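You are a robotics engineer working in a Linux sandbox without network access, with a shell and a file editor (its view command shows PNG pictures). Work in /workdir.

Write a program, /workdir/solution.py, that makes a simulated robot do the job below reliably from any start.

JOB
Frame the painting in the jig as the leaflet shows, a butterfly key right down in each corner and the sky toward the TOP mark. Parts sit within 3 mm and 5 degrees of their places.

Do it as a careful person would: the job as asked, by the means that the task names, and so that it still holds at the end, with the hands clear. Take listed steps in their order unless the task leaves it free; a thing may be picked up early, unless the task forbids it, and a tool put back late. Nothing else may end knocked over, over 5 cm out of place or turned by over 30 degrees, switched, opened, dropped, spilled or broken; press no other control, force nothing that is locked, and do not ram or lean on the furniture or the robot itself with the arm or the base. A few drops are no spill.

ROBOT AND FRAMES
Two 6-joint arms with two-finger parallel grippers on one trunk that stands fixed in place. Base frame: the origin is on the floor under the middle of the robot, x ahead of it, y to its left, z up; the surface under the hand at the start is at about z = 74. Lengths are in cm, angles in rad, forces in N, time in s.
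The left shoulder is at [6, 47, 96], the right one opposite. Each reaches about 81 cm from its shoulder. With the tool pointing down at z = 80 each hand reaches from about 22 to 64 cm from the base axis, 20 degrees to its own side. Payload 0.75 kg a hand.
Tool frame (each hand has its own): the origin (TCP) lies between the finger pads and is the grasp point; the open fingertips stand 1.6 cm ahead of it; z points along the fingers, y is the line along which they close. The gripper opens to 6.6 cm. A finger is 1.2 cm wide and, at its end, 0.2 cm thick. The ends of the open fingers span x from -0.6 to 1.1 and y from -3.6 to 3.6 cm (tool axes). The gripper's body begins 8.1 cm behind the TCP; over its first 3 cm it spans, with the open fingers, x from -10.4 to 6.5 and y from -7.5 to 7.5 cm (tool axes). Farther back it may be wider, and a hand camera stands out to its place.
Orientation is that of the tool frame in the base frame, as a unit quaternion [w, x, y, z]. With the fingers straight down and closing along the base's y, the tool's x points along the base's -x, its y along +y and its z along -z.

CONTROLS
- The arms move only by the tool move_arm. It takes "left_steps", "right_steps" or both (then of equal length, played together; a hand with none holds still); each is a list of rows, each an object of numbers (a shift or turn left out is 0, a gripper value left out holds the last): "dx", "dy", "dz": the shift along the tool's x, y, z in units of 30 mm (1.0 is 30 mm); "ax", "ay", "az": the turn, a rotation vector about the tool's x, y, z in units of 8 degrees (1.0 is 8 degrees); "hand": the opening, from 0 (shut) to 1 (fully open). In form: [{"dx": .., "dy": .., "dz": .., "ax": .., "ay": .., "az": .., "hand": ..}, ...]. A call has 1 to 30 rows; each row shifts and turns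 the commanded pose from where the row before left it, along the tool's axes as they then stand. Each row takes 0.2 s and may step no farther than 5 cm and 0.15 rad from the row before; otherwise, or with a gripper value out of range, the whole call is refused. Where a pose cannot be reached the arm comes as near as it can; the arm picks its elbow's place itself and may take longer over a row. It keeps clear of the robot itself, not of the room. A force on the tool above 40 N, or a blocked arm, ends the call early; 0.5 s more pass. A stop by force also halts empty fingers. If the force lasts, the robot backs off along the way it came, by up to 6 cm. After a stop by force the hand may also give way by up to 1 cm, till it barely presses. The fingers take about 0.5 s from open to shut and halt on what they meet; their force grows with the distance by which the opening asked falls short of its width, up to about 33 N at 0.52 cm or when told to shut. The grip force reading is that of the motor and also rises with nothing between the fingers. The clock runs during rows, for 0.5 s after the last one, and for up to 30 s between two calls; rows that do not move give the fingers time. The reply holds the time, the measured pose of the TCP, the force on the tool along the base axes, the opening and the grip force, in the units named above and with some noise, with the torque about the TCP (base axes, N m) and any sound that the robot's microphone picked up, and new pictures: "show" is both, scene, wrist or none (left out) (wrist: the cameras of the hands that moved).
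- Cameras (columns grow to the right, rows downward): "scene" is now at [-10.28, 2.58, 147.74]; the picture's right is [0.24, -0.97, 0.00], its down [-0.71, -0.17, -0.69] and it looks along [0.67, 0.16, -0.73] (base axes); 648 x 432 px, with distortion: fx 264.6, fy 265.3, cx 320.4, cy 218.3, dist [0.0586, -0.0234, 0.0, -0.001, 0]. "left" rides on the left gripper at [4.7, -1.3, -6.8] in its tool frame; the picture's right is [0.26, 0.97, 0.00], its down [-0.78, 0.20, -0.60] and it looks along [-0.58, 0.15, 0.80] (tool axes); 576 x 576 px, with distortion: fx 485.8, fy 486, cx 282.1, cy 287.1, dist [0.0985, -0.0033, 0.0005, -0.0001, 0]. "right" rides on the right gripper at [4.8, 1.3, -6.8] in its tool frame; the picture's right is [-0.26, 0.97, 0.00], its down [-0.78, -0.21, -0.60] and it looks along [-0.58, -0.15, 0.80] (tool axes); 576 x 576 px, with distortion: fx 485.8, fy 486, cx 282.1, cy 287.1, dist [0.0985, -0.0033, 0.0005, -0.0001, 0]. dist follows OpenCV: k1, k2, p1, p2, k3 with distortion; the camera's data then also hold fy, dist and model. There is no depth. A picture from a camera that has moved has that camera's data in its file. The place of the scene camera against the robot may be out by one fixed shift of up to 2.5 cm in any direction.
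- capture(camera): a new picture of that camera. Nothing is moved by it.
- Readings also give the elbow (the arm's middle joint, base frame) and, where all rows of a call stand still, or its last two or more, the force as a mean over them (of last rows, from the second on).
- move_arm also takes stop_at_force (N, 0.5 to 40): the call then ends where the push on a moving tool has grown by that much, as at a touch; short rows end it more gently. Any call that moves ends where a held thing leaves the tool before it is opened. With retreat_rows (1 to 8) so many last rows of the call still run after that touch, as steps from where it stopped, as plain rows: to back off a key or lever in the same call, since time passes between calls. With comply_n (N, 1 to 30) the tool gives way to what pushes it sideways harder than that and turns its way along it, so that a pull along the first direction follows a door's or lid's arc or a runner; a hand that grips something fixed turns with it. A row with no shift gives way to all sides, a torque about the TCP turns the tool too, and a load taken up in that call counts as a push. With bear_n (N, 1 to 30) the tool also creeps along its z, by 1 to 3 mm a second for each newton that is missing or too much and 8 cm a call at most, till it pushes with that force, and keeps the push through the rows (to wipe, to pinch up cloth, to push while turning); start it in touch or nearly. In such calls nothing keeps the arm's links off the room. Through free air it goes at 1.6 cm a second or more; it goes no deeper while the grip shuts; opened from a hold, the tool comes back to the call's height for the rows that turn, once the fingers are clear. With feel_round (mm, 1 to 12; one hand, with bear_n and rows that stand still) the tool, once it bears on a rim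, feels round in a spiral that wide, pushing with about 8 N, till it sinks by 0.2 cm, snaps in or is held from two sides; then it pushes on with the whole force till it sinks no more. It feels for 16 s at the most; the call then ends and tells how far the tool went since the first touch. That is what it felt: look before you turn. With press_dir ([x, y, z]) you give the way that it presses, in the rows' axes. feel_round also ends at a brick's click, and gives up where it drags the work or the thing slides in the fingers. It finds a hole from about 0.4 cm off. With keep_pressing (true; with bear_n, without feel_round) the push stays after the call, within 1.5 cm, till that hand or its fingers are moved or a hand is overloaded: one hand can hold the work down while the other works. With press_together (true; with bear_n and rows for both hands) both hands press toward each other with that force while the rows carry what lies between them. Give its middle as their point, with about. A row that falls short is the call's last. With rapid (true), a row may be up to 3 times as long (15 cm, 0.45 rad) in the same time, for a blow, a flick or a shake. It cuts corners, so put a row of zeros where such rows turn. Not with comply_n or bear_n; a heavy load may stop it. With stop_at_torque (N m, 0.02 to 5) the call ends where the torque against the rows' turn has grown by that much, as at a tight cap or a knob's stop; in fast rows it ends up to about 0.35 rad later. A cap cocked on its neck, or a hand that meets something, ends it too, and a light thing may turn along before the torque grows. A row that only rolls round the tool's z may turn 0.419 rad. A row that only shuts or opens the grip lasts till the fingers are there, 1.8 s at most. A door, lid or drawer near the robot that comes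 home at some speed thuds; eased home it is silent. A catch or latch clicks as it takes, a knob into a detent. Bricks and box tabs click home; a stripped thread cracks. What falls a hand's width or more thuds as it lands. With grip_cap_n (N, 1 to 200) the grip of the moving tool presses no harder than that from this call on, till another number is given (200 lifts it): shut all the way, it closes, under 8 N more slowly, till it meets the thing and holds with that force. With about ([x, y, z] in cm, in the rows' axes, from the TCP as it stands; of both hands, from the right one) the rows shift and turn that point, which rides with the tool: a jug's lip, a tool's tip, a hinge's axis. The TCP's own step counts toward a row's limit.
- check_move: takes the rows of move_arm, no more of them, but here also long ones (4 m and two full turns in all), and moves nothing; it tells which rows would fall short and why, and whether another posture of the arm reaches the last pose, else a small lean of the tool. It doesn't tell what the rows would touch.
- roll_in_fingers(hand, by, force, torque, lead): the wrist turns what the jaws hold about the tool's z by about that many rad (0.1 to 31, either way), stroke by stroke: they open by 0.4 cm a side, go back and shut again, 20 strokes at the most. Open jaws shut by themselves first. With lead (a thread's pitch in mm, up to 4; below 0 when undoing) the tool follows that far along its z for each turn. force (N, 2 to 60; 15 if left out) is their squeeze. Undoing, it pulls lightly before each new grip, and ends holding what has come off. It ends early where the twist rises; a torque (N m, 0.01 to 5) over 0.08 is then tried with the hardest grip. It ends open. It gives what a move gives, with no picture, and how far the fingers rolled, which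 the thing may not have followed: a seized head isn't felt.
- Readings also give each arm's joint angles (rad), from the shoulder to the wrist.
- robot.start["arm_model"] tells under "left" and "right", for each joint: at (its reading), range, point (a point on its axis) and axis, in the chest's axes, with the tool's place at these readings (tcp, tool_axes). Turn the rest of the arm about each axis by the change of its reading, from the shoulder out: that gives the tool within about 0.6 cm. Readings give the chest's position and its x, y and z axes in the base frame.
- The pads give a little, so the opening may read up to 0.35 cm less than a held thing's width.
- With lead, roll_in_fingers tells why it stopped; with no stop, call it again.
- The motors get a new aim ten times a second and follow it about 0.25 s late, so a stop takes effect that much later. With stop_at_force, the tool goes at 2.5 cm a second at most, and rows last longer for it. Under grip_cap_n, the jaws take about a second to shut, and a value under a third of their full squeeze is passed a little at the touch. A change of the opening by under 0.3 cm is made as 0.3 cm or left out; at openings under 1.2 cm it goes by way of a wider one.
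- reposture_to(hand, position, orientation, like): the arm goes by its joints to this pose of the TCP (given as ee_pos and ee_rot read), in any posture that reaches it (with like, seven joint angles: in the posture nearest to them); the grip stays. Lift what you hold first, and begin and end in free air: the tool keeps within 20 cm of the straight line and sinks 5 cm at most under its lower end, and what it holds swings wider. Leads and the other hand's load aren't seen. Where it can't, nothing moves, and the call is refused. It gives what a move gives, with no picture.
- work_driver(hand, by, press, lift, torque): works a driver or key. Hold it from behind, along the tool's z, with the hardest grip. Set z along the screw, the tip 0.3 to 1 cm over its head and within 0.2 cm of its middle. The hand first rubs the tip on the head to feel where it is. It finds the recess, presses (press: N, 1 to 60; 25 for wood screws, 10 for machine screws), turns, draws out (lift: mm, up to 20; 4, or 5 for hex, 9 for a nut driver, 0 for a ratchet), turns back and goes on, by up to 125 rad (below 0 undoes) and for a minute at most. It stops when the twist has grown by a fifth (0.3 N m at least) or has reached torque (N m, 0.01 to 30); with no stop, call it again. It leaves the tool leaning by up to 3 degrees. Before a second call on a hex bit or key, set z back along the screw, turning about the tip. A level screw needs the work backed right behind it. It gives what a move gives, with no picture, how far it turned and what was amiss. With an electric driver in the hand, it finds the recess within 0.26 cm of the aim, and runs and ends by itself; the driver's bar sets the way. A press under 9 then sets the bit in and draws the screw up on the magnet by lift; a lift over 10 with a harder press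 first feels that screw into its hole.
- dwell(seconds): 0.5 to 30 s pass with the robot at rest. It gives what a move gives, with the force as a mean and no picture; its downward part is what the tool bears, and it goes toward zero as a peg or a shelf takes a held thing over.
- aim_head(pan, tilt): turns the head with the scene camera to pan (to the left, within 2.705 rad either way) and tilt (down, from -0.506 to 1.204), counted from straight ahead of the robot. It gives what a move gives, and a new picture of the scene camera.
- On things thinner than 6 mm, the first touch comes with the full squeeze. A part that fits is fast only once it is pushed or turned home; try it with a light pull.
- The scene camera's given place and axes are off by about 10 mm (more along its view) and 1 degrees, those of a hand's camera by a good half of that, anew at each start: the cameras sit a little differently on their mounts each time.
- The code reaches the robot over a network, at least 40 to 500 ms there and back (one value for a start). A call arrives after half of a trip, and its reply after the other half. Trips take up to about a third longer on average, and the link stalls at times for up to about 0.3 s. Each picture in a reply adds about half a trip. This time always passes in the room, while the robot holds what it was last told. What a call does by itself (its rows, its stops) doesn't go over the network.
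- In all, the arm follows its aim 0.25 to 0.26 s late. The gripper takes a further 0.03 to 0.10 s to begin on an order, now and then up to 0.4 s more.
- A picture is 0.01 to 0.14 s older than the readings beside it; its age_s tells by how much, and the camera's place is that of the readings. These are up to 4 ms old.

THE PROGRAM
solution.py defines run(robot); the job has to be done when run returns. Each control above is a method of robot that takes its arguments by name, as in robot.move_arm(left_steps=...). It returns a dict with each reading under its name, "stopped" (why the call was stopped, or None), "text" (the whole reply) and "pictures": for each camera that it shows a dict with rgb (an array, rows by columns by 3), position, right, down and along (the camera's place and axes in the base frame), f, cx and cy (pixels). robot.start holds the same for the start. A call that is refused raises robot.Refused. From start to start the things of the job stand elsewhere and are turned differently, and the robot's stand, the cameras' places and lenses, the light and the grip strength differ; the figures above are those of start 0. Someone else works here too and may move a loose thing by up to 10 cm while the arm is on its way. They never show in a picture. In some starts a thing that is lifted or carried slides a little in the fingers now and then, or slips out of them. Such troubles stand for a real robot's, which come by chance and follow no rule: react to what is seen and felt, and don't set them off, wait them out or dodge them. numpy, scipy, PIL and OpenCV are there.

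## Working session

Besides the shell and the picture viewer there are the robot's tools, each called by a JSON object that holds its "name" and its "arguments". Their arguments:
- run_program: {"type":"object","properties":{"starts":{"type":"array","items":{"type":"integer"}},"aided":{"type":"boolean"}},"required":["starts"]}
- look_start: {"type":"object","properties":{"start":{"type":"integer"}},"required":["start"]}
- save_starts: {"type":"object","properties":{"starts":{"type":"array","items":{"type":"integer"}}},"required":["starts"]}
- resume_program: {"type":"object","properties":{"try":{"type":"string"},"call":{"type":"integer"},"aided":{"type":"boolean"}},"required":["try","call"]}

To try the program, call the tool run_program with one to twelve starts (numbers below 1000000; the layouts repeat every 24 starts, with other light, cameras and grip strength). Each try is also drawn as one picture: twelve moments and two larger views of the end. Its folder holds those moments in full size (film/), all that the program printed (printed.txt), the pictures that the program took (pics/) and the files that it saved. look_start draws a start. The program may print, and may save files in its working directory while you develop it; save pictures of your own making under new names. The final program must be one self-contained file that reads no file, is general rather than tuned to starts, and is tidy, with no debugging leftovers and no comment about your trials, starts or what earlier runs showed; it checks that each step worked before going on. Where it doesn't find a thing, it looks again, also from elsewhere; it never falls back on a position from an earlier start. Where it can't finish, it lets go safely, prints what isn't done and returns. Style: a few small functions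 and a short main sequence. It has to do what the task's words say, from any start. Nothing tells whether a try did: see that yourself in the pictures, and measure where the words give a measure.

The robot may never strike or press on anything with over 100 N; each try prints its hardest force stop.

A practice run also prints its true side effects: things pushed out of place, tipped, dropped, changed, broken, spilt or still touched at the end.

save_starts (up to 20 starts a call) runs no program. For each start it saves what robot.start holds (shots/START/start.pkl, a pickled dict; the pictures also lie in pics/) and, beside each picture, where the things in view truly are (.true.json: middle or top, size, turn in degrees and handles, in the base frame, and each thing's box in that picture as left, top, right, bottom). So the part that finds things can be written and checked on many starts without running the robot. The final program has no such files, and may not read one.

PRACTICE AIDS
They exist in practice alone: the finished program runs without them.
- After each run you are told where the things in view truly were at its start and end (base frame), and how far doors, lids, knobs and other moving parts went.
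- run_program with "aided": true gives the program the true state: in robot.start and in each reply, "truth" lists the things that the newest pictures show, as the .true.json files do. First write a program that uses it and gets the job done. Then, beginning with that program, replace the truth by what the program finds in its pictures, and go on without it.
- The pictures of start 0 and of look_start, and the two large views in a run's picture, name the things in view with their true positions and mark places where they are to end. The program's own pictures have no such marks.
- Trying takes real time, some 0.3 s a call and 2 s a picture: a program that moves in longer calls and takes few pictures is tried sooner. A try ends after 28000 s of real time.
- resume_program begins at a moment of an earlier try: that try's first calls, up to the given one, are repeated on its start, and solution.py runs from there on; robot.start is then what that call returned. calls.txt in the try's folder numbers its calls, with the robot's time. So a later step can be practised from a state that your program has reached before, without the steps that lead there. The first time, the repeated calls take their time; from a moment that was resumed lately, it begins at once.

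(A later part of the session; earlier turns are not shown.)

```bash
cd /workdir; cat src/k_skills.py src/z_main.py
```

```text
# ---------------------------------------------------------------- picking and putting

def rise(arm, height=3.0):
    """Lift the tool straight up, or as nearly so as the arm can."""
    try:
        stops = [arm.joints(shift(z=share * height) @ arm.tool()) for share in (0.5, 1)]
    except Trouble:
        stops = [np.clip(arm.q + height * LIFT, LOWEST + 0.03, HIGHEST - 0.03)]
    arm.follow(stops, 1.0)


def feel_table(arm):
    """Lower the open fingertips lightly onto the table, which tells how high the hand is."""
    tips, start = finger_points(arm.gap), arm.tool()
    heights = carry(start, tips)[:, 2]
    lowest = tips[heights < heights.min() + 0.1].mean(0)
    arm.slide(shift(z=TABLE - 0.9 - heights.min()) @ start, 0.4)
    arm.learn_height(lowest, TABLE - 0.04)
    arm.slide(start)


def loosen(arm):
    """Ease the grip for a moment, so that a key can settle: upright on its floor, or into the socket below it."""
    arm.fingers_to(arm.gap + 0.6)
    arm.fingers_to(0)


def pick(bench, arm, part, grip):
    """Take a part, looking twice on the way down, and lift it."""
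    way = (part.spun(grip.skew) @ grip.tool)[:3, :3] @ SIGHT
    glide = Glide(arm, lambda: part.spun(grip.skew) @ grip.tool, way)
    depth = carry(part.pose, part.shape.corners)[:, 2].max() - carry(glide.pose(0), finger_points(0))[:, 2].min()
    far, near, hover = np.array([6.5, 3.2, min(depth + 0.4, 2.2)]) / -way[2]
    travel(bench, arm, arm.joints(glide.pose(far)), OPEN)
    for stop, gap in ((near, OPEN), (hover, grip.opening)):
        picture, before = observe(bench, arm), part.pose
        if not check_part(bench, arm, picture, part):
            bench.lose(part)
            raise Trouble(f"the {part.kind.name} is not where it was")
        if apart(before, part.pose) > 2 or norm(between(before, part.pose)[3:]) > 15 * DEG:
            raise Trouble(f"the {part.kind.name} has moved")
        glide.to(stop, gap)
    if part.on_table() and (part.kind is KEYS or abs(grip.tool[2, 1]) > 0.2):
        feel_table(arm)
        glide.to(hover)
        check_part(bench, arm, observe(bench, arm), part)
    for attempt in range(5):
        if glide.miss(hover)[0] < 0.12 + 0.02 * attempt:
            break
        glide.to(hover)
    glide.on(hover)
    if glide.miss(0)[1] > 0.15:
        glide.on(0)
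    arm.fingers_to(0)
    if part.kind is KEYS:
        loosen(arm)
    if arm.gap < 0.6 or abs(arm.gap + 0.05 - grip.width) > 0.4 + 2 * abs(grip.skew):
        arm.fingers_to(grip.opening)
        rise(arm)
        raise Trouble(f"the grip on the {part.kind.name} failed")
    bench.loose.remove(part)
    arm.held = part
    arm.grip = arm.taken = inv(arm.tool()) @ part.spun(grip.skew)
    rise(arm)


def line_up(bench, arm, glide, hover, slack):
    """Bring the held part to the start of its last stretch, until a picture shows it right there."""
    corners, grip = arm.held.shape.corners, arm.grip
    for attempt in range(12):
        glide.to(hover)
        if glide.miss(hover, carry(arm.grip, corners))[0] < 1.5 * slack + 0.01 * attempt:
            observe(bench, arm)
        if abs(between(grip, arm.grip)[3]) > 12 * DEG:
            raise Trouble(f"something is in the way of the {arm.held.kind.name}")
        beside, above = glide.miss(hover, carry(arm.grip, corners))
        if beside < slack + 0.01 * attempt and -0.15 < above < 0.3:
            return
    raise Trouble(f"the {arm.held.kind.name} cannot be lined up")


def come_near(bench, arm, glide, hover):
    """Bring the held part toward the start of its last stretch, looking twice on the way."""
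    travel(bench, arm, arm.joints(glide.pose(hover + 3.3)))
    observe(bench, arm)
    glide.to(hover + 1.2)
    observe(bench, arm)


def look_past(bench, arm):
    """Draw back, and look from both sides at what the held part has hidden."""
    rise(arm, 4.0)
    arm.unsettle()
    for q in arm.rough_joints(arm.tool() @ np.array([shift(y=2.5), shift(y=-2.5)])):
        if within_limits(q, SPARE):
            travel(bench, arm, q)
            observe(bench, arm)


def put(bench, arm, place):
    """Bring the held part in along its way, watching both it and its place, and let go once it is down."""
    first, last = np.array(place.way)
    observe(bench, arm)
    glide = Glide(arm, lambda: bench.goal(place) @ shift(*last) @ inv(arm.grip),
                  bench.goal(place)[:3, :3] @ (last - first))
    hover, tight = norm(last - first), place.kind is KEYS and bool(place.rails)
    come_near(bench, arm, glide, hover)
    for attempt in range(6 if tight else 3):
        if attempt and not tight:
            look_past(bench, arm)
            come_near(bench, arm, glide, hover)
        line_up(bench, arm, glide, hover, place.slack)
        if tight and attempt % 2:
            loosen(arm)
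        else:
            glide.on(hover, (0.1 + place.slack / 2) * (last[2] == 0), 15 * tight)
        if tight:
            observe(bench, arm)
        if glide.miss(0)[1] < max(0.33 if tight else 0.25, 1.5 * place.slack):
            part = let_go(bench, arm)
            if place.name == "table":
                part.pose = part.shape.resting(part.pose, TABLE)
            return
    raise Trouble(f"the {place.kind.name} does not go in")


def let_go(bench, arm):
    """Open the fingers a little and draw them up. Tells the part that they held."""
    part, = in_hand(arm)
    arm.held = None
    bench.loose.append(part)
    arm.fingers_to(min(arm.gap + 1.1, OPEN))
    rise(arm)
    return part


# ---------------------------------------------------------------- pushing and pressing

def prods(steepness):
    """Orientations of the shut fingers, with the tip at the origin, and what speaks against each."""
    heading, lean, roll = (v.ravel() * DEG for v in np.meshgrid(
        np.arange(0, 360, 15), (0, 8, 16, 24, 30, 36, 42), np.arange(0, 360, 90)))
    tools = pointing(heading, lean) @ turn(2, roll)
    view = np.arccos(-(tools[:, :3, :3] @ [-0.6, 0, 0.8])[:, 2])
    tools = tools @ shift(*-TIP)
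    tools[:, 2, 3] -= over(np.zeros((1, 1)), tools, finger_points(0))
    return tools, steepness * (lean / (30 * DEG)) ** 2 + view / (40 * DEG)


def best_prod(bench, part, spots, tools, costs):
    """The arm and orientation that suit best to bring the fingertips to all of some spots."""
    room, choices = bench.room(without=part), []
    poses = np.array([shift(*point) @ tools for point in spots])
    for arm in bench.arms:
        total = costs + awkwardness(arm, room, poses, 0).max(0)
        total += 0.15 * np.nan_to_num(np.abs(arm.rough_joints(poses[0]) - arm.q).sum(1))
        choices.append((total.min(), arm, tools[total.argmin()]))
    cost, arm, tool = min(choices, key=lambda choice: choice[0])
    if not np.isfinite(cost):
        raise Trouble(f"no hand can get at the {part.kind.name} to push it")
    return arm, tool


def press(bench, part, top, force):
    """Press a point of a part straight down with the shut fingertips. Tells the arm and how low they got."""
    arm, tool = best_prod(bench, part, [top + (0, 0, 4), top + (0, 0, 0.1)], *prods(2))
    corners = carry(tool, finger_points(0))
    lowest = corners[corners[:, 2] < 0.08].mean(0)
    glide = Glide(arm, lambda: shift(*top - lowest) @ tool, np.array([0, 0, -1.0]))
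    travel(bench, arm, arm.joints(glide.pose(4)), 0)
    observe(bench, arm)
    glide.to(1.8)
    for attempt in range(5):
        glide.to(0.5)
        if glide.miss(0.5)[0] < 0.15 + 0.02 * attempt:
            break
    glide.on(0.5, 0.2)
    height = arm.bear(carry(inv(tool), lowest), force)
    rise(arm)
    return arm, height


def tips_of(bench, rail, place):
    """The two tips of a rail, in the frame of its place."""
    return carry(inv(bench.goal(place)) @ rail.pose, [(-HALF, 0, 0), (HALF, 0, 0)])


def can_be_pushed(bench, part, place):
    """Whether a part is a rail that lies too far in, or has its mitres free."""
    mitres_free = place.name in (TOP.name, BOTTOM.name) and not {LEFT.name, RIGHT.name} & set(bench.fitted)
    return part.kind is RAILS and (tips_of(bench, part, place)[:, 1].max() > 0.15 or mitres_free)


def push_rail(bench, rail, place):
    """Slide a rail toward its place with the shut fingertips: on its inner face, or endwise on a mitre."""
    goal, tips = bench.goal(place), tips_of(bench, rail, place)
    if tips[:, 1].max() > 0.15:
        end = 1 if tips[1, 1] > tips[0, 1] else -1
        face, normal = np.array([1.3 * end, RAIL_FACE, 1.0]), np.array([0, 1, 0])
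    else:
        end = np.sign(tips[:, 0].sum())
        face, normal = np.array([6.65 * end, 2.4, 1.0]), np.array([end, 1, 0]) / np.sqrt(2)
    pivot = np.array([-end * HALF, 0, 0])

    def stages():
        """The rail's poses as it swings home about the tip that is nearer to its place."""
        swing = np.r_[carry(goal, pivot) - carry(rail.pose, pivot), 0, 0, wrap(yaw_of(goal) - yaw_of(rail.pose))]
        return [screw(swing * share, carry(rail.pose, pivot)) @ rail.pose for share in np.linspace(0, 1, 5)]

    def touching(pose, tool, clear=0.0):
        blade, outward = carry(tool, finger_points(0)), pose[:3, :3] @ normal
        low = blade[blade[:, 2] < 0.7]
        contact = low[(low @ outward).argmin()] * [1, 1, 0]
        return shift(*carry(pose, face) - contact + clear * outward) @ tool

    tools, costs = prods(0.5)
    spots = [carry(stages()[0], face + normal) + (0, 0, 3), *(carry(pose, face + 0.3 * normal) for pose in stages()[::2])]
    arm, tool = best_prod(bench, rail, spots, tools, costs + 3 * np.abs(tools[:, 2, 0]))
    travel(bench, arm, arm.joints(shift(z=3) @ touching(rail.pose, tool, 0.5)), 0)
    expect(bench, arm, observe(bench, arm), rail)
    arm.slide(touching(rail.pose, tool, 0.5))
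    for pose in stages()[1:]:
        arm.slide(touching(pose, tool), 0.4)
    if normal[0] == 0:
        arm.slide(touching(goal, tool, -0.2), 0.4)
    arm.slide(touching(goal, tool, 0.3))
    rise(arm)
    return arm


def locate(bench, arm, part, place, doubt):
    """Measure how a part lies at its place: from where the hand is, else from farther off."""
    if arm.gap < OPEN - 0.3:
        arm.fingers_to(OPEN)
    picture = observe(bench, arm)
    for distance in (16, 24, None):
        if check_in_jig(bench, picture, part, bench.goal(place)[2, 3], doubt):
            return
        if distance:
            arm, picture = look_at(bench, part.middle(), distance, arm.q)
    bench.lose(part)
    raise Trouble(f"the {part.kind.name} is not where it was put")


def misfit(bench, part, place):
    """How far a part's worst corner is beside its place, and how far above it."""
    goals = [bench.goal(place) @ turn(2, half) for half in (0, np.pi * (part.kind is KEYS))]
    offs = [carry(part.pose, part.shape.corners) - carry(goal, part.shape.corners) for goal in goals]
    return min((norm(off[:, :2], axis=1).max(), off[:, 2].max()) for off in offs)


def seat_key(bench, arm, key, place):
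    """Press a key until the fingertips feel its top as low as it can be, and see that it is there."""
    for force in (18, 26, 33):
        top = carry(bench.goal(place), (0, 0, KEY_HEIGHT))
        arm, height = press(bench, key, top + (0, 0, 0.2), force)
        key.pose = shift(z=max(height - top[2], 0)) @ bench.goal(place)
        if height - top[2] < 0.17:
            break
    locate(bench, arm, key, place, 0.08)
    return -0.35 < height - top[2] < 0.2 and misfit(bench, key, place)[0] < 0.3


def seat_flat(bench, arm, part, place):
    """Push or press a rail or a panel until it is seen to lie flat in its place."""
    pressed, doubt = 0, 0.25
    for _ in range(6):
        locate(bench, arm, part, place, doubt)
        beside, above = misfit(bench, part, place)
        if above < (0.3 if part.kind is RAILS else 0.17):
            part.pose = flattened(part.pose, bench.goal(place)[2, 3])
            if beside < 0.24 or not can_be_pushed(bench, part, place):
                return beside < 0.36
            arm, doubt = push_rail(bench, part, place), 0.5
            part.pose = bench.goal(place)
        elif beside < 0.45 and pressed < 2:
            pressed += 1
            top = np.array([0, 1.5 * (part.kind is RAILS), part.shape.size[2]])
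            arm, height = press(bench, part, carry(part.pose, top), 8 + 6 * pressed)
            if part.shape is PANEL and height < carry(bench.goal(place), top)[2] + 0.05:
                part.pose = bench.goal(place)
                return True
        else:
            break
    return False


# ---------------------------------------------------------------- the job

def nearly_home(bench, part, place):
    beside, above = misfit(bench, part, place)
    return part.kind is place.kind and part.doubt <= SEEN and beside < 0.45 and above < (1.25 if part.kind is KEYS else 0.75)


def bring(bench, place):
    """Put a part down at its place, by way of the table if need be. Tells the arm and the part."""
    for part in bench.loose:
        if not part.on_table() and nearly_home(bench, part, place) and not (part.misfits and plan(bench, [part], place)):
            return bench.arms[0], part
    for _ in range(6):
        part, arm, grip, way = next_leg(bench, place)
        pick(bench, arm, part, grip)
        put(bench, arm, way)
        if way.name == place.name:
            return arm, part
    raise Trouble(f"the {place.kind.name} cannot be handed on")


def seat(bench, arm, part, place):
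    """See to it that a part sits right at its place, and note it as fitted."""
    if not (seat_key if part.kind is KEYS else seat_flat)(bench, arm, part, place):
        part.misfits += 1
        if part.misfits < 3 or not nearly_home(bench, part, place):
            raise Trouble(f"the {place.name} does not sit right")
        print(f"The {place.name} may not sit quite right.")
    bench.loose.remove(part)
    bench.fitted[place.name] = part


def review(bench, places):
    """Seat some parts anew, for they may have been knocked."""
    for place in places:
        bench.loose.append(bench.fitted.pop(place.name))
        seat(bench, bench.arms[0], bench.loose[-1], place)


def empty_hands(bench):
    """Leave both hands empty and clear of things. Tells whether a part had to be set aside."""
    holding = False
    for arm in bench.arms:
        if arm.held and arm.slipped:
            bench.lose(let_go(bench, arm))
        elif arm.tool()[2, 3] < TABLE + 6.3:
            rise(arm)
        if arm.held:
            put(bench, arm, set_aside(bench, arm))
            holding = True
    return holding


def fill_next(bench):
    """Clear up after any trouble, then fill the first place that is empty."""
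    if empty_hands(bench):
        review(bench, bench.unkeyed())
    while bench.fallen:
        lost = bench.fallen.pop()
        if bench.missing(lost.kind) > 0 and not find_fallen(bench, lost):
            bench.unfound.append(lost)
    place = bench.unfilled()[0]
    seat(bench, *bring(bench, place), place)
    if not bench.unfilled():
        review(bench, [other for other in PICTURE if other is not place])


def note_trouble(bench, trouble):
    """Count a setback. What was lost and not found may be in the way, or be needed now, so it is sought again."""
    print(f"At the {bench.unfilled()[0].name}: {trouble}")
    bench.setbacks[bench.unfilled()[0].name] += 1
    if isinstance(trouble, DeadEnd) or any(arm.held and not arm.slipped for arm in bench.arms):
        bench.fallen, bench.unfound = bench.fallen + bench.unfound, []


def withdraw(bench):
    for _ in range(3):
        try:
            empty_hands(bench)
            for arm in bench.arms:
                route(bench, arm, park_pose(arm))
            return
        except Trouble as trouble:
            print("On withdrawing:", trouble)


def run(robot):
    bench, patience, ready = Bench(robot), 24, False
    while bench.unfilled() and patience > 0:
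        try:
            if not ready:
                get_bearings(bench)
                ready = True
            fill_next(bench)
        except (Trouble, ValueError) as trouble:
            note_trouble(bench, trouble)
            patience -= 9 if isinstance(trouble, DeadEnd) else 1
    withdraw(bench)
    if bench.unfilled():
        print("Not done:", ", ".join(place.name for place in bench.unfilled()))
```

```bash
cd /workdir; cat src/h_bench.py src/g_maps.py
```

```text
# ---------------------------------------------------------------- the job and what is known of it

SEEN, GLIMPSED = 0.35, 1.5  # how far off a loose part may be when a hand camera, or only the head, has seen it

# Where a part goes, in the jig's frame; its offsets from there at the last look and when it is let go;
# how far beside that way it may be; the rails that it rests on.
Place = namedtuple("Place", "name kind pose way slack rails")


def rail_place(name, quarter):
    along_blocks, between_mitres = [(0, -0.02, 1.05), (0, -0.07, 0)], [(0, -0.36, 2.0), (0, 0.03, 0)]
    return Place(name, RAILS, turn(2, quarter * np.pi / 2) @ shift(y=-HALF),
                 along_blocks if quarter % 2 else between_mitres, 0.13, ())


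def key_place(name, angle, *rails):
    pose = turn(2, angle * DEG) @ planar(HALF * np.sqrt(2) - SOCKET_FROM_TIP, 0, SOCKET_FLOOR, np.pi / 2)
    return Place(name, KEYS, pose, [(0, 0, 1.37), (0, 0, 0.55)], 0.08, rails)


def straight_down(place):
    """The same place, reached without any care for what is next to it."""
    return place._replace(way=np.outer((1, 0), place.pose[2, :3]), slack=0.5)


TOP, BOTTOM, LEFT, RIGHT = FRAME = (rail_place("top rail", 1), rail_place("bottom rail", 3),
                                    rail_place("left rail", 2), rail_place("right rail", 0))
SOCKETS = (key_place("top right key", -45, TOP, RIGHT), key_place("top left key", 45, TOP, LEFT),
           key_place("bottom right key", -135, BOTTOM, RIGHT), key_place("bottom left key", 135, BOTTOM, LEFT))
PICTURE = (Place("barn panel", BARNS, shift(0, 3, LEDGE_TOP), [(0, 0, 1.2), (0, 0, 0.1)], 0.13, FRAME),
           Place("spruce panel", SPRUCES, shift(0, -3, LEDGE_TOP), [(0, -0.03, 1.2), (0, 0.02, 0.65)], 0.13, FRAME))
PLACES = (*FRAME, *SOCKETS, *PICTURE)


class Part:
    """A rail, key or panel. `doubt` is how far off its pose may be."""

    def __init__(self, kind, pose, doubt):
        self.kind, self.shape, self.pose, self.doubt = kind, kind.shape, pose, doubt
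        self.misfits = 0  # how often it has been found not to sit right

    def middle(self):
        return carry(self.pose, self.shape.middle)

    def spun(self, angle):
        """Its pose after a turn about the upright through its middle."""
        return screw(np.r_[0, 0, 0, 0, 0, angle], self.middle()) @ self.pose

    def on_table(self):
        return np.allclose(self.pose, self.shape.resting(self.pose, TABLE), atol=1e-3)

    def play(self, doubt, rise=0.0):
        """Twists by which it may lie elsewhere on its floor, or be lifted off it."""
        half = self.shape.size / 2
        turns = 0.6 * np.array([rise, rise, doubt]) / np.maximum(half[[1, 0, 0]], (1.1, 1.1, 2.5))
        return wobble(planar(*self.middle(), yaw_of(self.pose)), [doubt, doubt, rise], turns)


class Bench:
    """The arms, the jig, the parts and what else stands about."""

    def __init__(self, robot):
        self.robot = robot
        self.arms = [Arm(robot, "left"), Arm(robot, "right")]
        self.jig, self.extent, self.head_fix = None, np.zeros(GRID.shape[:2], bool), np.eye(4)
        self.obstacles = np.full(GRID.shape[:2], TABLE + 16, np.float32)
        self.loose, self.fitted = [], {}
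        self.fallen, self.unfound = [], []
        self.lost_at, self.key_fell, self.setbacks = np.zeros(3), False, Counter()

    def fixed(self):
        return [self.jig, *self.fitted.values()] if self.jig else []

    def bodies(self, without=None):
        return [body for body in self.fixed() + self.loose if body is not without]

    def unfilled(self):
        return [place for place in PLACES if place.name not in self.fitted]

    def unkeyed(self):
        """The places of the fitted rails that no key holds yet."""
        keyed = {rail.name for place in SOCKETS if place.name in self.fitted for rail in place.rails}
        return [place for place in FRAME if place.name in self.fitted and place.name not in keyed]

    def missing(self, kind):
        """How many parts of a kind are not accounted for."""
        known = [*self.fitted.values(), *(part for part in self.loose if part.doubt <= SEEN)]
        return sum(place.kind is kind for place in PLACES) - sum(part.kind is kind for part in known)

    def known(self, without=None):
        return [body for body in self.bodies(without) if getattr(body, "doubt", 0) <= SEEN]

    def lose(self, part):
        """Keep of a part only where it last was. If that was not on the table, it may have fallen anyhow."""
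        self.lost_at = part.middle()
        self.loose = [other for other in self.loose if other is not part]
        self.fitted = {name: other for name, other in self.fitted.items() if other is not part}
        if part.on_table():
            self.loose.append(Part(part.kind, part.pose, GLIMPSED))
        else:
            self.fallen.append(part)
            self.key_fell |= part.kind is KEYS

    def goal(self, place):
        """Where a part belongs, given how the jig and the rails under it lie."""
        frames = [self.fitted[rail.name].pose @ inv(rail.pose) for rail in place.rails] or [self.jig.pose]
        return flattened(np.mean(frames, axis=0), self.jig.pose[2, 3]) @ place.pose

    def room(self, without=None):
        """Height maps with a tight, an easy and a wide margin round everything.

        The head overrates low things, so the tight map takes them to be no higher than the parts.
        """
        low = cv2.erode(np.minimum(self.obstacles, TABLE + 2), disc(0.5 / CELL))
        least = np.where(self.extent & (self.obstacles < TABLE + 8), low, self.obstacles)
        return [cv2.dilate(raised(floor, self.bodies(without)), disc(margin / CELL))
                for floor, margin in ((least, 0.25), (self.obstacles, 0.75), (self.obstacles, 2))]


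def overlaps(part, bodies, share=0.1):
    """Whether more than a share of a part, seen from above, lies over one of some bodies."""
    middle = part.shape.middle
    inside = np.concatenate([middle + size * (part.shape.points[::3] - middle) for size in (0.3, 0.6, 0.8)])
    inside = carry(part.pose, inside)
    for body in bodies:
        inside[:, 2] = carry(body.pose, body.shape.solids[0].mean(0))[2]
        if (body.shape.gap(carry(inv(body.pose), inside)) < 0).mean() > share:
            return True
    return False


def clearance(part, bodies):
    """How far a part is from the nearest of some bodies or the table; below zero where it reaches into one."""
    points = carry(part.pose, part.shape.points)
    return min(points[:, 2].min() - TABLE, *(b.shape.gap(carry(inv(b.pose), points)).min() for b in bodies))


def flattened(pose, z):
    return planar(pose[0, 3], pose[1, 3], z, yaw_of(pose))


def apart(a, b):
    return norm(a[:2, 3] - b[:2, 3])


# ---------------------------------------------------------------- looking with a hand

MATCH = 0.42  # least score of a true match


def matches(fit, least=MATCH):
    return fit.score > least and fit.count >= 20


def in_sight(picture, body, border=4):
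    """The share of a body that lies within a picture."""
    return picture.shows(picture.project(carry(body.pose, body.shape.points)), border).mean()


def in_hand(arm):
    if arm.held:
        arm.held.pose = arm.tool() @ arm.grip
    return [arm.held] if arm.held else []


def check_grip(bench, arm, picture):
    """Measure how the held part sits in the fingers: about as it was taken, unless it has slid."""
    tool, best = arm.tool(), None
    job = picture, [Body(arm.held.shape, tool @ arm.taken)], [*fingers(tool, arm.gap), *bench.fitted.values()]
    for play, rock in ((1, 2.5 if arm.held.kind is KEYS else 1), (4, 4), (10, 7)):
        modes = wobble(tool @ shift(TIP[0], 0, 1.2), [0.1 * play, 0.06, 0.08 * play],
                       np.array([rock, 1.5 * play, rock]) * DEG)
        fit = align([job], modes)
        if matches(fit, best.score + 0.05 if best else MATCH):
            best, arm.grip = fit, inv(tool) @ fit.motion @ job[1][0].pose
            arm.taken = arm.grip if play > 1 else arm.taken
        if fit.score > 0.65:
            break


def expect(bench, arm, picture, part):
    """Match a rail that should lie in the jig. Give up a free one if a good view shows nothing like it there."""
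    fit = align([(picture, [part], bench.bodies(part) + in_hand(arm))], part.play(0.12))
    free = part in bench.loose + [bench.fitted[place.name] for place in bench.unkeyed()]
    if free and picture.anchored and fit.count > 120 and fit.score < 0.31:
        bench.lose(part)
        raise Trouble(f"a {part.kind.name} in the jig has been shifted")
    return fit


def check_hand(bench, arm, picture):
    """Measure where the hand is from the jig and what is in it, and then how the rails have shifted."""
    fit = align([(picture, bench.fixed(), bench.loose + in_hand(arm))], arm.modes())
    picture.anchored = matches(fit, 0.36) and fit.count >= 40
    if not picture.anchored:
        return
    rails = [part for part in bench.fitted.values() if part.kind is RAILS and in_sight(picture, part) > 0.08]
    arm.learn(picture, fit, wobble(arm.tool(), 0.15, 0.5 * DEG) if rails else STILL)
    for body, play in [(bench.jig, STILL)] * bool(rails) + [(rail, rail.play(0.12)) for rail in rails]:
        fit = align([(picture, [body], bench.bodies(body) + in_hand(arm))], np.r_[arm.modes(), play])
        if matches(fit) and fit.count > 60:
            arm.learn(picture, fit, play)
    for rail in rails:
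        fit = expect(bench, arm, picture, rail)
        if matches(fit) and fit.count > 60:
            rail.pose = fit.motion @ rail.pose


def stands_out(picture, body, others):
    """Whether a picture shows a body in a warmer colour than the table, and no timber round about it."""
    colours = against_table(picture)
    warmth, free = colours[..., 0] - colours[..., 2], picture.clear & ~picture.silhouette(others, 3)
    around = picture.silhouette([body], 12) & ~picture.silhouette([body], 5) & free
    return (np.median(warmth[picture.silhouette([body]) & picture.clear]) > 0.03
            and (warmth[around] > 0.14).sum() <= 0.25 * around.sum())


def pale_on_rails(bench, picture, least=1.6):
    """Mask of the pixels that should show a fitted rail, but are much paler than most of those."""
    rails = picture.silhouette([part for part in bench.fitted.values() if part.kind is RAILS]) & picture.clear
    light = picture.smooth.mean(-1)
    return rails & (light > least * np.median(light[rails])) if rails.any() else rails


def is_socket(bench, picture, key):
    """Whether what looks like a key is only the dark socket of its shape."""
    rails = [part for part in bench.fitted.values() if part.kind is RAILS]
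    both = picture.silhouette([key]) & picture.silhouette(rails) & picture.clear
    return both.sum() > 200 and pale_on_rails(bench, picture, 1.3)[both].mean() < 0.25


def check_in_jig(bench, picture, part, floor, doubt):
    """Measure how a part lies in the jig: flat on its floor, unless the picture clearly tells otherwise."""
    def attempt(guess, rise):
        fit = align([(picture, [guess], bench.bodies(part))], guess.play(doubt, rise))
        return fit, Body(part.shape, fit.motion @ guess.pose)

    fit, found = attempt(Part(part.kind, flattened(part.pose, floor), SEEN), 0)
    other, askew = attempt(part, 0.08 if part.kind is KEYS else 0.3)
    lift = (carry(askew.pose, part.shape.corners) - part.shape.corners)[:, 2].max() - floor
    if other.score > fit.score + 0.05 and (lift > 0.17 or not matches(fit, 0.5)):
        fit, found = other, askew
    if not (picture.anchored and matches(fit)):
        return False
    if part.kind is KEYS and (fit.score < 0.5 or is_socket(bench, picture, found)):
        return False
    part.pose = found.pose
    return True


def name_panel(picture, part):
    """Give a panel the motif and the way up that its colours show."""
    colours, mixes = against_table(picture), RANDOM.dirichlet(np.full(4, 0.5), 300)

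    def agreement(kind, pose):
        total = 0
        for colour, weight, outline in kind.patches:
            pixels = picture.project(carry(pose, mixes @ level(outline, PANEL_HEIGHT)))
            u, v = pixels[picture.shows(pixels)].round().astype(int).T
            total += weight * likeness(colours[v, u], colour).sum()
        return total

    ways = itertools.product((BARNS, SPRUCES), (part.pose, part.pose @ turn(2, np.pi)))
    part.kind, part.pose = max(ways, key=lambda way: agreement(*way))


def unexplained(bench, picture):
    """Mask of the pixels that show neither edges of known things, nor known keys, nor the jig's bolts and label."""
    known, drawn = bench.known(), np.zeros(picture.rgb.shape[:2], np.uint8)
    u, v = picture.project(Outline(picture, known, [], np.eye(4)).points).round().astype(int).T
    drawn[v, u] = 1
    covered = picture.silhouette([Body(TRIMMINGS, bench.jig.pose), *(b for b in known if b.shape is KEY)], 3)
    return ~covered & (cv2.dilate(drawn, disc(3)) == 0)


def is_fallen_key(bench, picture, key):
    """Whether a key that is matched at a socket is pale, and one elsewhere has edges that nothing known has."""
    if any(norm((carry(bench.jig.pose, place.pose[:3, 3]) - key.middle())[:2]) < 1 for place in SOCKETS):
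        return not is_socket(bench, picture, key)
    outline = Outline(picture, [key], bench.known(), np.eye(4))
    pixels = picture.project(outline.points)
    offsets, strengths = outline.edges(pixels, 1.5)
    return np.mean(strengths * np.exp(-offsets ** 2) * picture.shows(pixels, mask=unexplained(bench, picture))) > 0.35


def is_new_part(bench, picture, part, found, fit, flat):
    """Whether a first match is beyond doubt: it rests on enough edges, takes up free room, and has its colour."""
    behind_something = lookup(cv2.erode(bench.obstacles, disc(3.5 / CELL)), found.middle()) > TABLE + 9
    if (fit.score - 0.3) * np.sqrt(fit.count) < 2.3 or behind_something:
        return False
    if flat:
        return (not overlaps(found, bench.known(part))
                and (part.kind is not KEYS or fit.score > 0.6 or stands_out(picture, found, bench.bodies(part))))
    return -0.4 < clearance(found, bench.known(part)) < 0.6 and (part.kind is not KEYS or is_fallen_key(bench, picture, found))


OVERTURNED = shift(z=KEY_HEIGHT) @ turn(0, np.pi)


def check_part(bench, arm, picture, part, guesses=None, flat=True):
    """Measure where a loose part lies, starting from some guesses. The table tells the hand's height too."""
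    flat, new = flat and part.on_table(), part.doubt > SEEN
    rise = 0 if flat else 0.25 * part.doubt * np.sqrt(part.shape.size[0])

    def attempt(pose):
        guess = Part(part.kind, pose, part.doubt)
        fit = align([(picture, [guess], bench.bodies(part))], np.r_[arm.modes(), guess.play(part.doubt, rise)])
        return fit, Part(part.kind, fit.motion @ pose, part.doubt)

    fit, found = max(map(attempt, guesses or [part.pose]), key=lambda pair: pair[0].score * (pair[0].count >= 45))
    if part.kind is KEYS and (bench.key_fell or found.pose[2, 2] < 0.9):
        other = attempt(inv(fit.motion) @ found.pose @ OVERTURNED)
        if other[0].score > fit.score + 0.02:
            fit, found = other
    if fit.score < (0.52 if new else 0.47) or fit.count < 45:
        return False
    if new and not is_new_part(bench, picture, part, found, fit, flat):
        return False
    if flat:
        seen, guess = inv(picture.pose) @ found.pose, Part(part.kind, inv(fit.motion) @ found.pose, SEEN)
        arm.learn(picture, fit, guess.play(2 * part.doubt, 0.02))
        found.pose = picture.pose @ seen
    resting = part.shape.resting(found.pose, TABLE)
    lift = np.abs(carry(found.pose - resting, part.shape.corners)[:, 2]).max()
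    part.pose, part.doubt = resting if flat or lift < 0.5 else found.pose, SEEN
    if new and part.shape is PANEL:
        name_panel(picture, part)
    return True


def observe(bench, arm):
    """Take a picture with a hand and learn from it how that hand and its load stand."""
    picture = arm.look()
    if arm.held:
        check_grip(bench, arm, picture)
    picture.blank(fingers(arm.tool(), arm.gap) + in_hand(arm))
    check_hand(bench, arm, picture)
    in_hand(arm)
    return picture


# ---------------------------------------------------------------- maps of the bench

CELL = 0.25
CORNER = np.array([0.0, -70.0])
GRID = np.stack(np.meshgrid(np.arange(0, 100, CELL), np.arange(-70, 70, CELL)), -1)
WORKTOP = (20, 86, -54, 56)


def disc(radius):
    return cv2.getStructuringElement(cv2.MORPH_ELLIPSE, (2 * int(round(radius)) + 1,) * 2)


def over_grid(picture, mask, z):
    """A mask of pixels, read at each point of the grid at some height."""
    pixels = picture.project(np.dstack([GRID, np.full(GRID.shape[:2], z)]))
    return cv2.remap(mask.astype(np.uint8), pixels.astype(np.float32), None, cv2.INTER_NEAREST)


def large_patches(mask, least):
    _, labels, stats, _ = cv2.connectedComponentsWithStats(mask.astype(np.uint8), connectivity=4)
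    return np.isin(labels, 1 + np.flatnonzero(stats[1:, 4] > least))


def bare_table(picture):
    """Mask of the pixels of the scene picture that show the table, with the shaded gaps between slats."""
    colours = against_table(picture)
    grey = cv2.morphologyEx((likeness(colours, "table") > 0.62).astype(np.uint8), cv2.MORPH_OPEN, disc(1))
    timber = ((colours[..., 0] - colours[..., 2] > 0.35) & (colours[..., 0] > 0)).astype(np.uint8)
    return large_patches(grey | cv2.morphologyEx(timber, cv2.MORPH_BLACKHAT, disc(5)), 1000)


def table_extent(picture):
    bare = over_grid(picture, bare_table(picture), TABLE) * (GRID[..., 0] > 22)
    box = cv2.minAreaRect(cv2.findNonZero(large_patches(bare, 0.03 * bare.sum()).astype(np.uint8)))
    return cv2.fillConvexPoly(np.zeros_like(bare), cv2.boxPoints(box).round().astype(np.int32), 1) > 0


def obstacle_heights(picture, extent, known):
    """Heights of whatever else stands on the table.

    A thing is taken to reach as high as the picture shows no table behind the line up from its foot.
    """
    other = (~bare_table(picture) & ~picture.silhouette(known, 4)).astype(np.uint8)
    other = large_patches(cv2.morphologyEx(other, cv2.MORPH_OPEN, disc(2)), 170)
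    standing = cv2.erode(extent.astype(np.uint8), disc(2 / CELL))
    heights = np.zeros(extent.shape, np.float32)
    for z in np.arange(0, 28, 0.7):
        standing &= over_grid(picture, other, TABLE + z)
        heights += 0.7 * standing
    heights = cv2.morphologyEx(heights, cv2.MORPH_OPEN, disc(2))
    heights[GRID[..., 0] < 22] = 4
    heights[norm(np.abs(GRID) - [6, 47], axis=-1) < 13] = 22
    return TABLE + cv2.dilate(heights, disc(1 / CELL))


def lookup(table, points):
    u, v = np.moveaxis(np.nan_to_num((points[..., :2] - CORNER) / CELL).round().astype(int), -1, 0)
    return table[np.clip(v, 0, table.shape[0] - 1), np.clip(u, 0, table.shape[1] - 1)]


def raised(heights, bodies):
    """A height map with some bodies added."""
    layer = np.zeros_like(heights)
    solids = [carry(body.pose, solid) for body in bodies for solid in body.shape.solids]
    for solid in sorted(solids, key=lambda s: s[:, 2].max()):
        corners = ((solid[:, :2] - CORNER) / CELL * 16).round().astype(np.int32)
        cv2.fillConvexPoly(layer, cv2.convexHull(corners), solid[:, 2].max(), shift=4)
    return np.maximum(heights, layer)
```

```bash
cd /workdir; cat src/i_plan.py
```

```text
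# ---------------------------------------------------------------- room for the hand

BODY = np.array([(x, y, -8.1) for x in (-2.5, 2.5) for y in (-7.5, -4, 0, 4, 7.5)]
                + [(x, y, z) for y in (-3, 0, 3) for x, z in (
                    (3.6, -4.85), (6.5, -6), (6.5, -8.5), (-6, -8.6), (-9.5, -9.6), (-10.4, -11.1))]
                + [(4.5 * np.cos(a), 4.5 * np.sin(a), z) for z in (-13, -17, -21) for a in np.arange(6) * np.pi / 3])
STAND = np.array([18.0, 85.5])  # the robot keeps its hands ahead of this x or above this z
SPARE = np.array([0.07, 0.04, 0.07, 0.07, 0.07, 0.07])  # kept free at the ends of each joint's range
LIFT = np.array([0, -1, 0, 0, 1, 0]) / 55  # joint turns that raise the tool by about 1 cm


def finger_points(gap):
    tip, root = FINGER.solids[0][:4], FINGER.solids[0][4:]
    blade = np.concatenate([tip + share * (root - tip) for share in (0, 0.1, 0.2, 0.35, 0.6, 1)])
    blade = np.r_[blade, [tip.mean(0)]] + [0, gap / 2, 0]
    return np.r_[blade, blade * [1, -1, 1]]


def carry_all(poses, points):
    return points @ poses[..., :3, :3].swapaxes(-1, -2) + poses[..., None, :3, 3]


def over(heights, tools, points):
    """For each tool pose, the least height of some points of the tool over a map."""
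    placed = carry_all(tools, points)
    return (placed[..., 2] - lookup(heights, placed)).min(-1)


def arm_over(heights, arm, q, tools):
    """The least height of the forearm over a map, or the hand's distance from the robot's stand if that is less."""
    joints = links(arm.sign, q)
    elbow, wrist = joints[2][..., :3, 3] + arm.error[SHOULDER], tools[..., :3, 3] - HAND * tools[..., :3, 2]
    line = wrist[..., None, :] + np.linspace(0, 1, 9)[:, None] * (elbow - wrist)[..., None, :]
    forearm = np.concatenate([line + side for side in ([3, 0, -4], [0, 3, -4], [0, -3, -4])], -2)
    hand = carry_all(joints[-1], np.r_[BODY, finger_points(OPEN)[::3]])
    return np.minimum((forearm[..., 2] - lookup(heights, forearm)).min(-1), (hand[..., ::2] - STAND).max(-1).min(-1))


def awkwardness(arm, room, tools, gap):
    """How hard each tool pose is to reach and how cramped it is; infinite where it cannot be had."""
    tight, easy, wide = room
    q = arm.rough_joints(tools)
    possible = within_limits(q, SPARE) & (q[..., 2] > 0.45) & (q[..., 4] > 0.35)
    q, tools, blades = q[possible], tools[possible], finger_points(gap)
    body, roomy = (np.minimum(over(heights, tools, BODY), arm_over(heights, arm, q, tools)) for heights in (tight, wide))
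    cost = (np.maximum(0.85 - q[:, 2], 0) * 7 + np.maximum(0.7 - q[:, 4], 0) * 5 + np.maximum(np.abs(q[:, 5]) - 2.75, 0) * 15
            + np.maximum(q[:, 1] - 1.14, 0) * 40 + np.clip(2 - roomy, 0, 2) + 5 * (roomy < 0.3)
            + 1.5 * (over(easy, tools, blades) < 0.05))
    costs = np.full(possible.shape, np.inf)
    costs[possible] = np.where((body > 0.8) & (over(tight, tools, blades) > 0.05), cost, np.inf)
    return costs


def park_pose(arm):
    return inverse(arm.sign, shift(26, 50 * arm.sign, 102) @ pointing(0, 0))


def travel(bench, arm, q, gap=None):
    """Go to joint readings, lifted as far as things on the way ask for, with the other arm parked."""
    for other in bench.arms:
        if other is not arm and np.abs(other.q - park_pose(other)).max() > 0.1:
            route(bench, other, park_pose(other))
    route(bench, arm, q, gap)


def route(bench, arm, q, gap=None):
    tight, _, wide = bench.room()
    points = np.r_[BODY, finger_points(arm.gap), finger_points(arm.gap if gap is None else gap)]
    if arm.held:
        points = np.r_[points, carry(arm.grip, arm.held.shape.points[::8])]

    def risk(stops):
        if not within_limits(stops[1:3]).all():
            return np.inf
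        path = np.concatenate([np.linspace(a, b, n) for a, b, n in zip(stops, stops[1:], (4, 40, 4))])
        tools = arm.rough_tools(path)
        near = np.minimum(over(wide, tools, points), arm_over(wide, arm, path, tools))
        return (np.clip(1.5 - near[4:-4], 0, 4).sum() + 10 * np.clip(-over(tight, tools, points), 0, 2).sum()
                + 0.03 * (norm(stops[1] - stops[0]) + norm(stops[3] - stops[2])) / norm(LIFT))

    lifts = (0, 2, 4, 7, 11, 16, 24)
    stops = min((np.array([arm.q, arm.q + up * LIFT, q + down * LIFT, q]) for up in lifts for down in lifts), key=risk)
    arm.follow([stops[i] for i in (1, 2, 3) if (stops[i] != stops[i - 1]).any()], 3.0 if arm.held else 4.2, gap)


def vantage(bench, point, distance, arms, unlike=None):
    """An arm and joint readings from which its camera has a good view of a point, else a poorer one."""
    room = bench.room()
    roomy = cv2.dilate(room[2], disc(4 / CELL))
    for farther, steepest in ((1, 10), (1.2, 20), (1.45, 30), (1.8, 30)):
        headings, tilts = (v.ravel() * DEG for v in np.meshgrid(range(0, 360, 20), range(-30, steepest + 1, 10)))
        choices = []
        for arm in arms:
            target = carry(arm.mount @ turn(0, 7 * DEG), [0, 0, distance * farther])
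            tools = shift(*point) @ pointing(headings, tilts) @ shift(*-target)
            q = np.nan_to_num(arm.rough_joints(tools))
            costs = awkwardness(arm, room, tools, OPEN) + (tilts / DEG + 30) / 25 + 0.3 * np.abs(q - arm.q).sum(1)
            costs += 0.3 * np.clip(8 - over(roomy, tools, np.r_[BODY, finger_points(OPEN)]), 0, 10)
            if unlike is not None:
                costs += 4 * np.maximum(1 - np.abs(q - unlike).max(1) / 1.3, 0)
            choices.append((costs.min(), arm, q[costs.argmin()]))
        cost, arm, q = min(choices, key=lambda choice: choice[0])
        if np.isfinite(cost):
            return arm, q
    raise Trouble("no hand gets a view of that spot")


# ---------------------------------------------------------------- grips and routes

# The tool's pose in the part's frame, the width gripped, the opening on the way in, what speaks against it,
# and the angle by which the closing fingers first turn the part.
Grip = namedtuple("Grip", "tool width opening cost skew", defaults=[0.0])
SIGHT = np.array([-0.29, 0, 0.96])  # coming in along this axis of the tool, the camera keeps its target in view


TILTS = (-40, -35, -30, -24, -18, -10, 0, 10, 20, 28, 35)


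def grips_across(middle, offsets, width, opening, cost=0.0, tilts=TILTS, roll=0):
    """Grips that close along the y axis of a pose, the lower corners of the fingertips level with it."""
    grips = []
    for x, flip, tilt in itertools.product(offsets, (0, np.pi), tilts):
        lean = tilt * DEG
        tool = (middle @ shift(x) @ turn(0, roll * DEG) @ planar(0, 0, 0.5 * abs(np.sin(lean)), flip)
                @ shift(0.7 * np.tan(lean) - 0.06) @ pointing(0, lean) @ shift(*-TIP))
        grips.append(Grip(tool, width, opening, cost + (tilt / 32) ** 2 + max(tilt + 10, 0) / 14 + abs(x) / 4))
    return grips


def key_grips():
    """Grips across the waist and across the ends: deep ones, and ones that leave the foot free for the socket."""
    grips = []
    for yaw, width, opening, cost, backward in ((0, 1.05, 2.4, 0.7, 4), (np.pi / 2, 2.17, 3.3, 0, 2)):
        grips += grips_across(planar(0, 0, 0.5, yaw), (0,), width, opening, cost, (-45, *TILTS, 40, 45))
        grips += grips_across(planar(0, 0, 0.72, yaw), (0,), width, opening, cost + 0.1, TILTS[5:])
        grips += grips_across(planar(0, 0, 0.72, yaw), (0,), width, opening, backward, TILTS[:5])
    return grips


GRIPS = {RAILS.name: grips_across(shift(0, 1.5, 1.0), (-4.6, -1.4, 0, 1.4, 4.6), RAIL_FACE, 4.1)
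         + grips_across(shift(0, 1.5, 0.78), (-1.4, 0, 1.4), 3.1, 4.6, 10, TILTS[1:9], 16)
         + grips_across(shift(0, 1.5, 1.17), (-1.4, 0, 1.4), 3.05, 4.4, 10, TILTS[1:9], -8),
         KEYS.name: key_grips(),
         BARNS.name: grips_across(shift(z=1.1), (-3, -1.5, 0, 1.5, 3), 5.85, OPEN),
         SPRUCES.name: grips_across(shift(z=1.48), (-1.5, 0, 1.5), 5.85, OPEN)}
ALL_ROUND = [Grip(shift(*KEY.middle) @ axes @ turn(2, flip) @ turn(1, angle * DEG) @ shift(*-TIP - (0, 0, short)),
                  width, width + 1.2, 6 * short + 2 * (width < 2))
             for axes, width in ((turn(2, np.pi / 2), 2.17), (np.eye(4), 1.1), (turn(0, np.pi / 2), KEY_HEIGHT))
             for flip in (0, np.pi) for angle in range(0, 360, 10) for short in (0, 0.35)]


def grips_all_round(key):
    """Grips on a key in whatever posture: across its ends, its waist or its faces, from any side that is up."""
    uprights = key.pose[2, :3] @ np.array([grip.tool[:3, :3] for grip in ALL_ROUND])
    return [grip._replace(cost=grip.cost + 8 * (1 + down + abs(roll)))
            for grip, (_, roll, down) in zip(ALL_ROUND, uprights) if down < -0.7]


def skewed(grips, skew):
    return [grip._replace(skew=skew, opening=grip.opening + 2 * abs(skew)) for grip in grips]


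def backed_off(tools, rise):
    """Tool poses drawn back along the line of sight until they are higher by `rise`."""
    way = tools[..., :3, :3] @ SIGHT
    moved = tools.copy()
    moved[..., :3, 3] += way * rise / way[..., 2:]
    return moved


def picking_costs(arm, room, pose, grips):
    costs = np.zeros(len(grips))
    for opening in {grip.opening for grip in grips}:
        some = np.array([grip.opening == opening for grip in grips])
        tools = pose @ np.array([grip.tool for grip in grips])[some]
        lows = [tools, backed_off(tools, 1), backed_off(tools, 2), shift(z=3) @ tools]
        costs[some] = np.maximum(awkwardness(arm, room, np.array(lows), opening).max(0),
                                 awkwardness(arm, room, np.array([backed_off(tools, r) for r in (3.2, 6.5)]), OPEN).max(0))
    return costs


def putting_costs(arm, room, pose, way, grips):
    costs = np.zeros(len(grips))
    stops = np.array([shift(z=3.3) @ pose @ shift(*way[0]), pose @ shift(*way[0]), pose @ shift(*way[1])])
    for width in {grip.width for grip in grips}:
        some = np.array([grip.width == width for grip in grips])
        tools = stops[:, None] @ np.array([grip.tool for grip in grips])[some]
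        costs[some] = awkwardness(arm, room, tools, width + 0.6).max(0)
    return costs


def variants(place):
    """Ways to put a part down at its place, each with what speaks against it.

    A key goes in either way round. The top rail may lie askew, with one tip near its corner, to be pushed home.
    """
    ways = [(0, place)]
    if place.kind is KEYS:
        ways.append((0, place._replace(pose=place.pose @ turn(2, np.pi))))
    if place is TOP or place is BOTTOM:
        for end, angle in itertools.product((1, -1), (12, 17, 22, 27, 32)):
            askew = shift(end * (HALF - 0.3), 0.35) @ turn(2, -end * angle * DEG) @ shift(-end * HALF)
            ways.append((1.5 + angle / 12, straight_down(place._replace(pose=place.pose @ askew))))
    return ways


def stopovers(bench, part, room, posture=np.eye(4)):
    """Free spots on the table where a part can be put down, in random order, each with what speaks against it."""
    posture = part.shape.lowered(posture, 0)
    spots = np.array([planar(x, y, TABLE, yaw * DEG) for x in np.arange(27, 66, 2.0)
                      for y in np.arange(-36, 37, 2.0) for yaw in range(0, 360, 15)])
    outline = carry(posture, np.r_[part.shape.points[::10], part.shape.corners]) * [1, 1, 0]
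    inland = CELL * cv2.distanceTransform(bench.extent.astype(np.uint8), cv2.DIST_L2, 3)
    free = np.maximum(cv2.dilate(room[1], disc(0.75 / CELL)), 99 * (inland < 4))
    spots = spots[over(free, spots, outline[::4]) > -0.1]
    spots = RANDOM.permutation(spots[over(free, spots, outline) > -0.1])[:600]
    costs = 0.25 * np.maximum(12 - lookup(inland, spots[:, :3, 3]), 0) + 0.04 * norm(spots[:, :3, 3] - part.middle(), axis=1)
    return [(cost, straight_down(Place("table", part.kind, pose, None, 0, ())))
            for cost, pose in zip(costs, inv(bench.jig.pose) @ spots @ posture)]


def rightings(key):
    """Postures in which to put a key down, and what speaks against each. It tips back the last bit by itself."""
    up = key.pose[2, :3]
    axis, sense = (1, -np.sign(up[0])) if abs(up[0]) > abs(up[1]) + 0.3 else (0, 1 if up[1] > 0 else -1)
    return [(cost, turn(axis, sense * angle * DEG)) for cost, angle in ((0, 0), (1, 15), (20, 90), (21, 105), (40, 180))]


DETOUR = 2.0  # what speaks against putting a part down on the way


def own_costs(bench, grips):
    """What speaks against each grip of an arm. After repeated setbacks chance has a say, so that others get a turn."""
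    chance = 2 * np.clip(bench.setbacks[bench.unfilled()[0].name] - 1, 0, 4)
    return np.array([grip.cost for grip in grips]) + chance * (RANDOM.random(len(grips)) + RANDOM.random())


def legs(bench, part, place, detours, skew=0.0):
    """Possible next legs of a part's way, straight home or by way of the table, as (cost, part, arm, grip, place)."""
    grips, room = skewed(GRIPS[part.kind.name], skew), bench.room(without=part)
    if overlaps(Body(part.shape, bench.goal(place)), [b for b in bench.loose if b is not part and not b.on_table()]):
        return
    picks, puts = [], []
    for arm in bench.arms:
        own = own_costs(bench, grips)
        picks.append(own + picking_costs(arm, room, part.spun(skew), grips))
        ways = [(extra + putting_costs(arm, room, bench.goal(way), way.way, grips), way) for extra, way in variants(place)]
        puts.append(own + np.min([costs for costs, _ in ways], axis=0))
        for costs, way in ways * (not skew):
            yield (picks[-1] + costs).min(), part, arm, grips[(picks[-1] + costs).argmin()], way
    for extra, stop in stopovers(bench, part, room)[:detours * np.isfinite(np.min(picks))]:
        pose = bench.goal(stop)
        second = min((costs + picking_costs(arm, room, pose, grips)).min() for arm, costs in zip(bench.arms, puts))
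        for arm, pick_costs in zip(bench.arms, picks):
            first = pick_costs + putting_costs(arm, room, pose, stop.way, grips)
            yield first.min() + second + extra + DETOUR, part, arm, grips[first.argmin()], stop


def righting_cost(bench, room, pose):
    """How hard it is to take a key, once it rests, by a grip that lets the hand turn it toward upright."""
    key = Part(KEYS, KEY.resting(pose, TABLE), SEEN)
    grips = sorted(grips_all_round(key), key=lambda grip: grip.tool[2, 2])
    grips = [grip for grip in grips if grip.tool[2, 2] < grips[0].tool[2, 2] + 0.05]
    return min(picking_costs(arm, room, key.pose, grips).min() for arm in bench.arms)


def righting_legs(bench, key, skew):
    """Legs that bring a key which has fallen to a free spot on the table, and nearer to upright."""
    room, grips = bench.room(without=key), skewed(grips_all_round(key), skew)
    for arm in bench.arms:
        picks = own_costs(bench, grips) + picking_costs(arm, room, key.spun(skew), grips)
        usable, picks = list(itertools.compress(grips, np.isfinite(picks))), picks[np.isfinite(picks)]
        for leaning, posture in rightings(key) if usable else ():
            for extra, stop in stopovers(bench, key, room, posture)[:200]:
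                costs = picks + putting_costs(arm, room, bench.goal(stop), stop.way, usable)
                if np.isfinite(costs.min()):
                    onward = righting_cost(bench, room, bench.goal(stop))
                    yield costs.min() + leaning + extra + onward, key, arm, usable[costs.argmin()], stop


def plan(bench, parts, place):
    """The part, arm, grip and place of the best next leg, or None. A key may be taken askew, if need be."""
    def best(options, good_enough=np.inf):
        cost, *leg = min(itertools.chain(*options), key=lambda leg: leg[0], default=[np.inf])
        return leg if cost < good_enough else None

    upright = [part for part in parts if part.pose[2, 2] > (0.93 if part.kind is KEYS else 0)]
    leg = best((legs(bench, part, place, 0) for part in upright), 7)
    for skew in np.array([0, 12, -12, 24, -24, 35, -35, 45] if place.kind is KEYS else [0]) * DEG:
        leg = (leg or best(legs(bench, part, place, 250, skew) for part in upright)
               or best(righting_legs(bench, part, skew) for part in parts if part.kind is KEYS))
    return leg


def set_aside(bench, arm):
    """A free spot on the table nearby where an arm can put down what it holds: flat, or else leaning a little."""
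    part, = in_hand(arm)
    room, grip = bench.room(), Grip(inv(arm.grip), arm.gap, OPEN, 0)
    plumb = np.cross(grip.tool[:3, 2], (0, 0, -1))
    leanings = [(50 * share, screw(np.r_[0, 0, 0, share * plumb])) for share in (0, 0.3, 0.6, 1)]
    choices = [(leaning + extra + putting_costs(arm, room, bench.goal(stop), stop.way, [grip])[0], stop)
               for leaning, posture in (rightings(part) + leanings[-1:] if part.kind is KEYS else leanings)
               for extra, stop in stopovers(bench, part, room, posture)]
    return min(choices, key=lambda choice: choice[0])[1]
```

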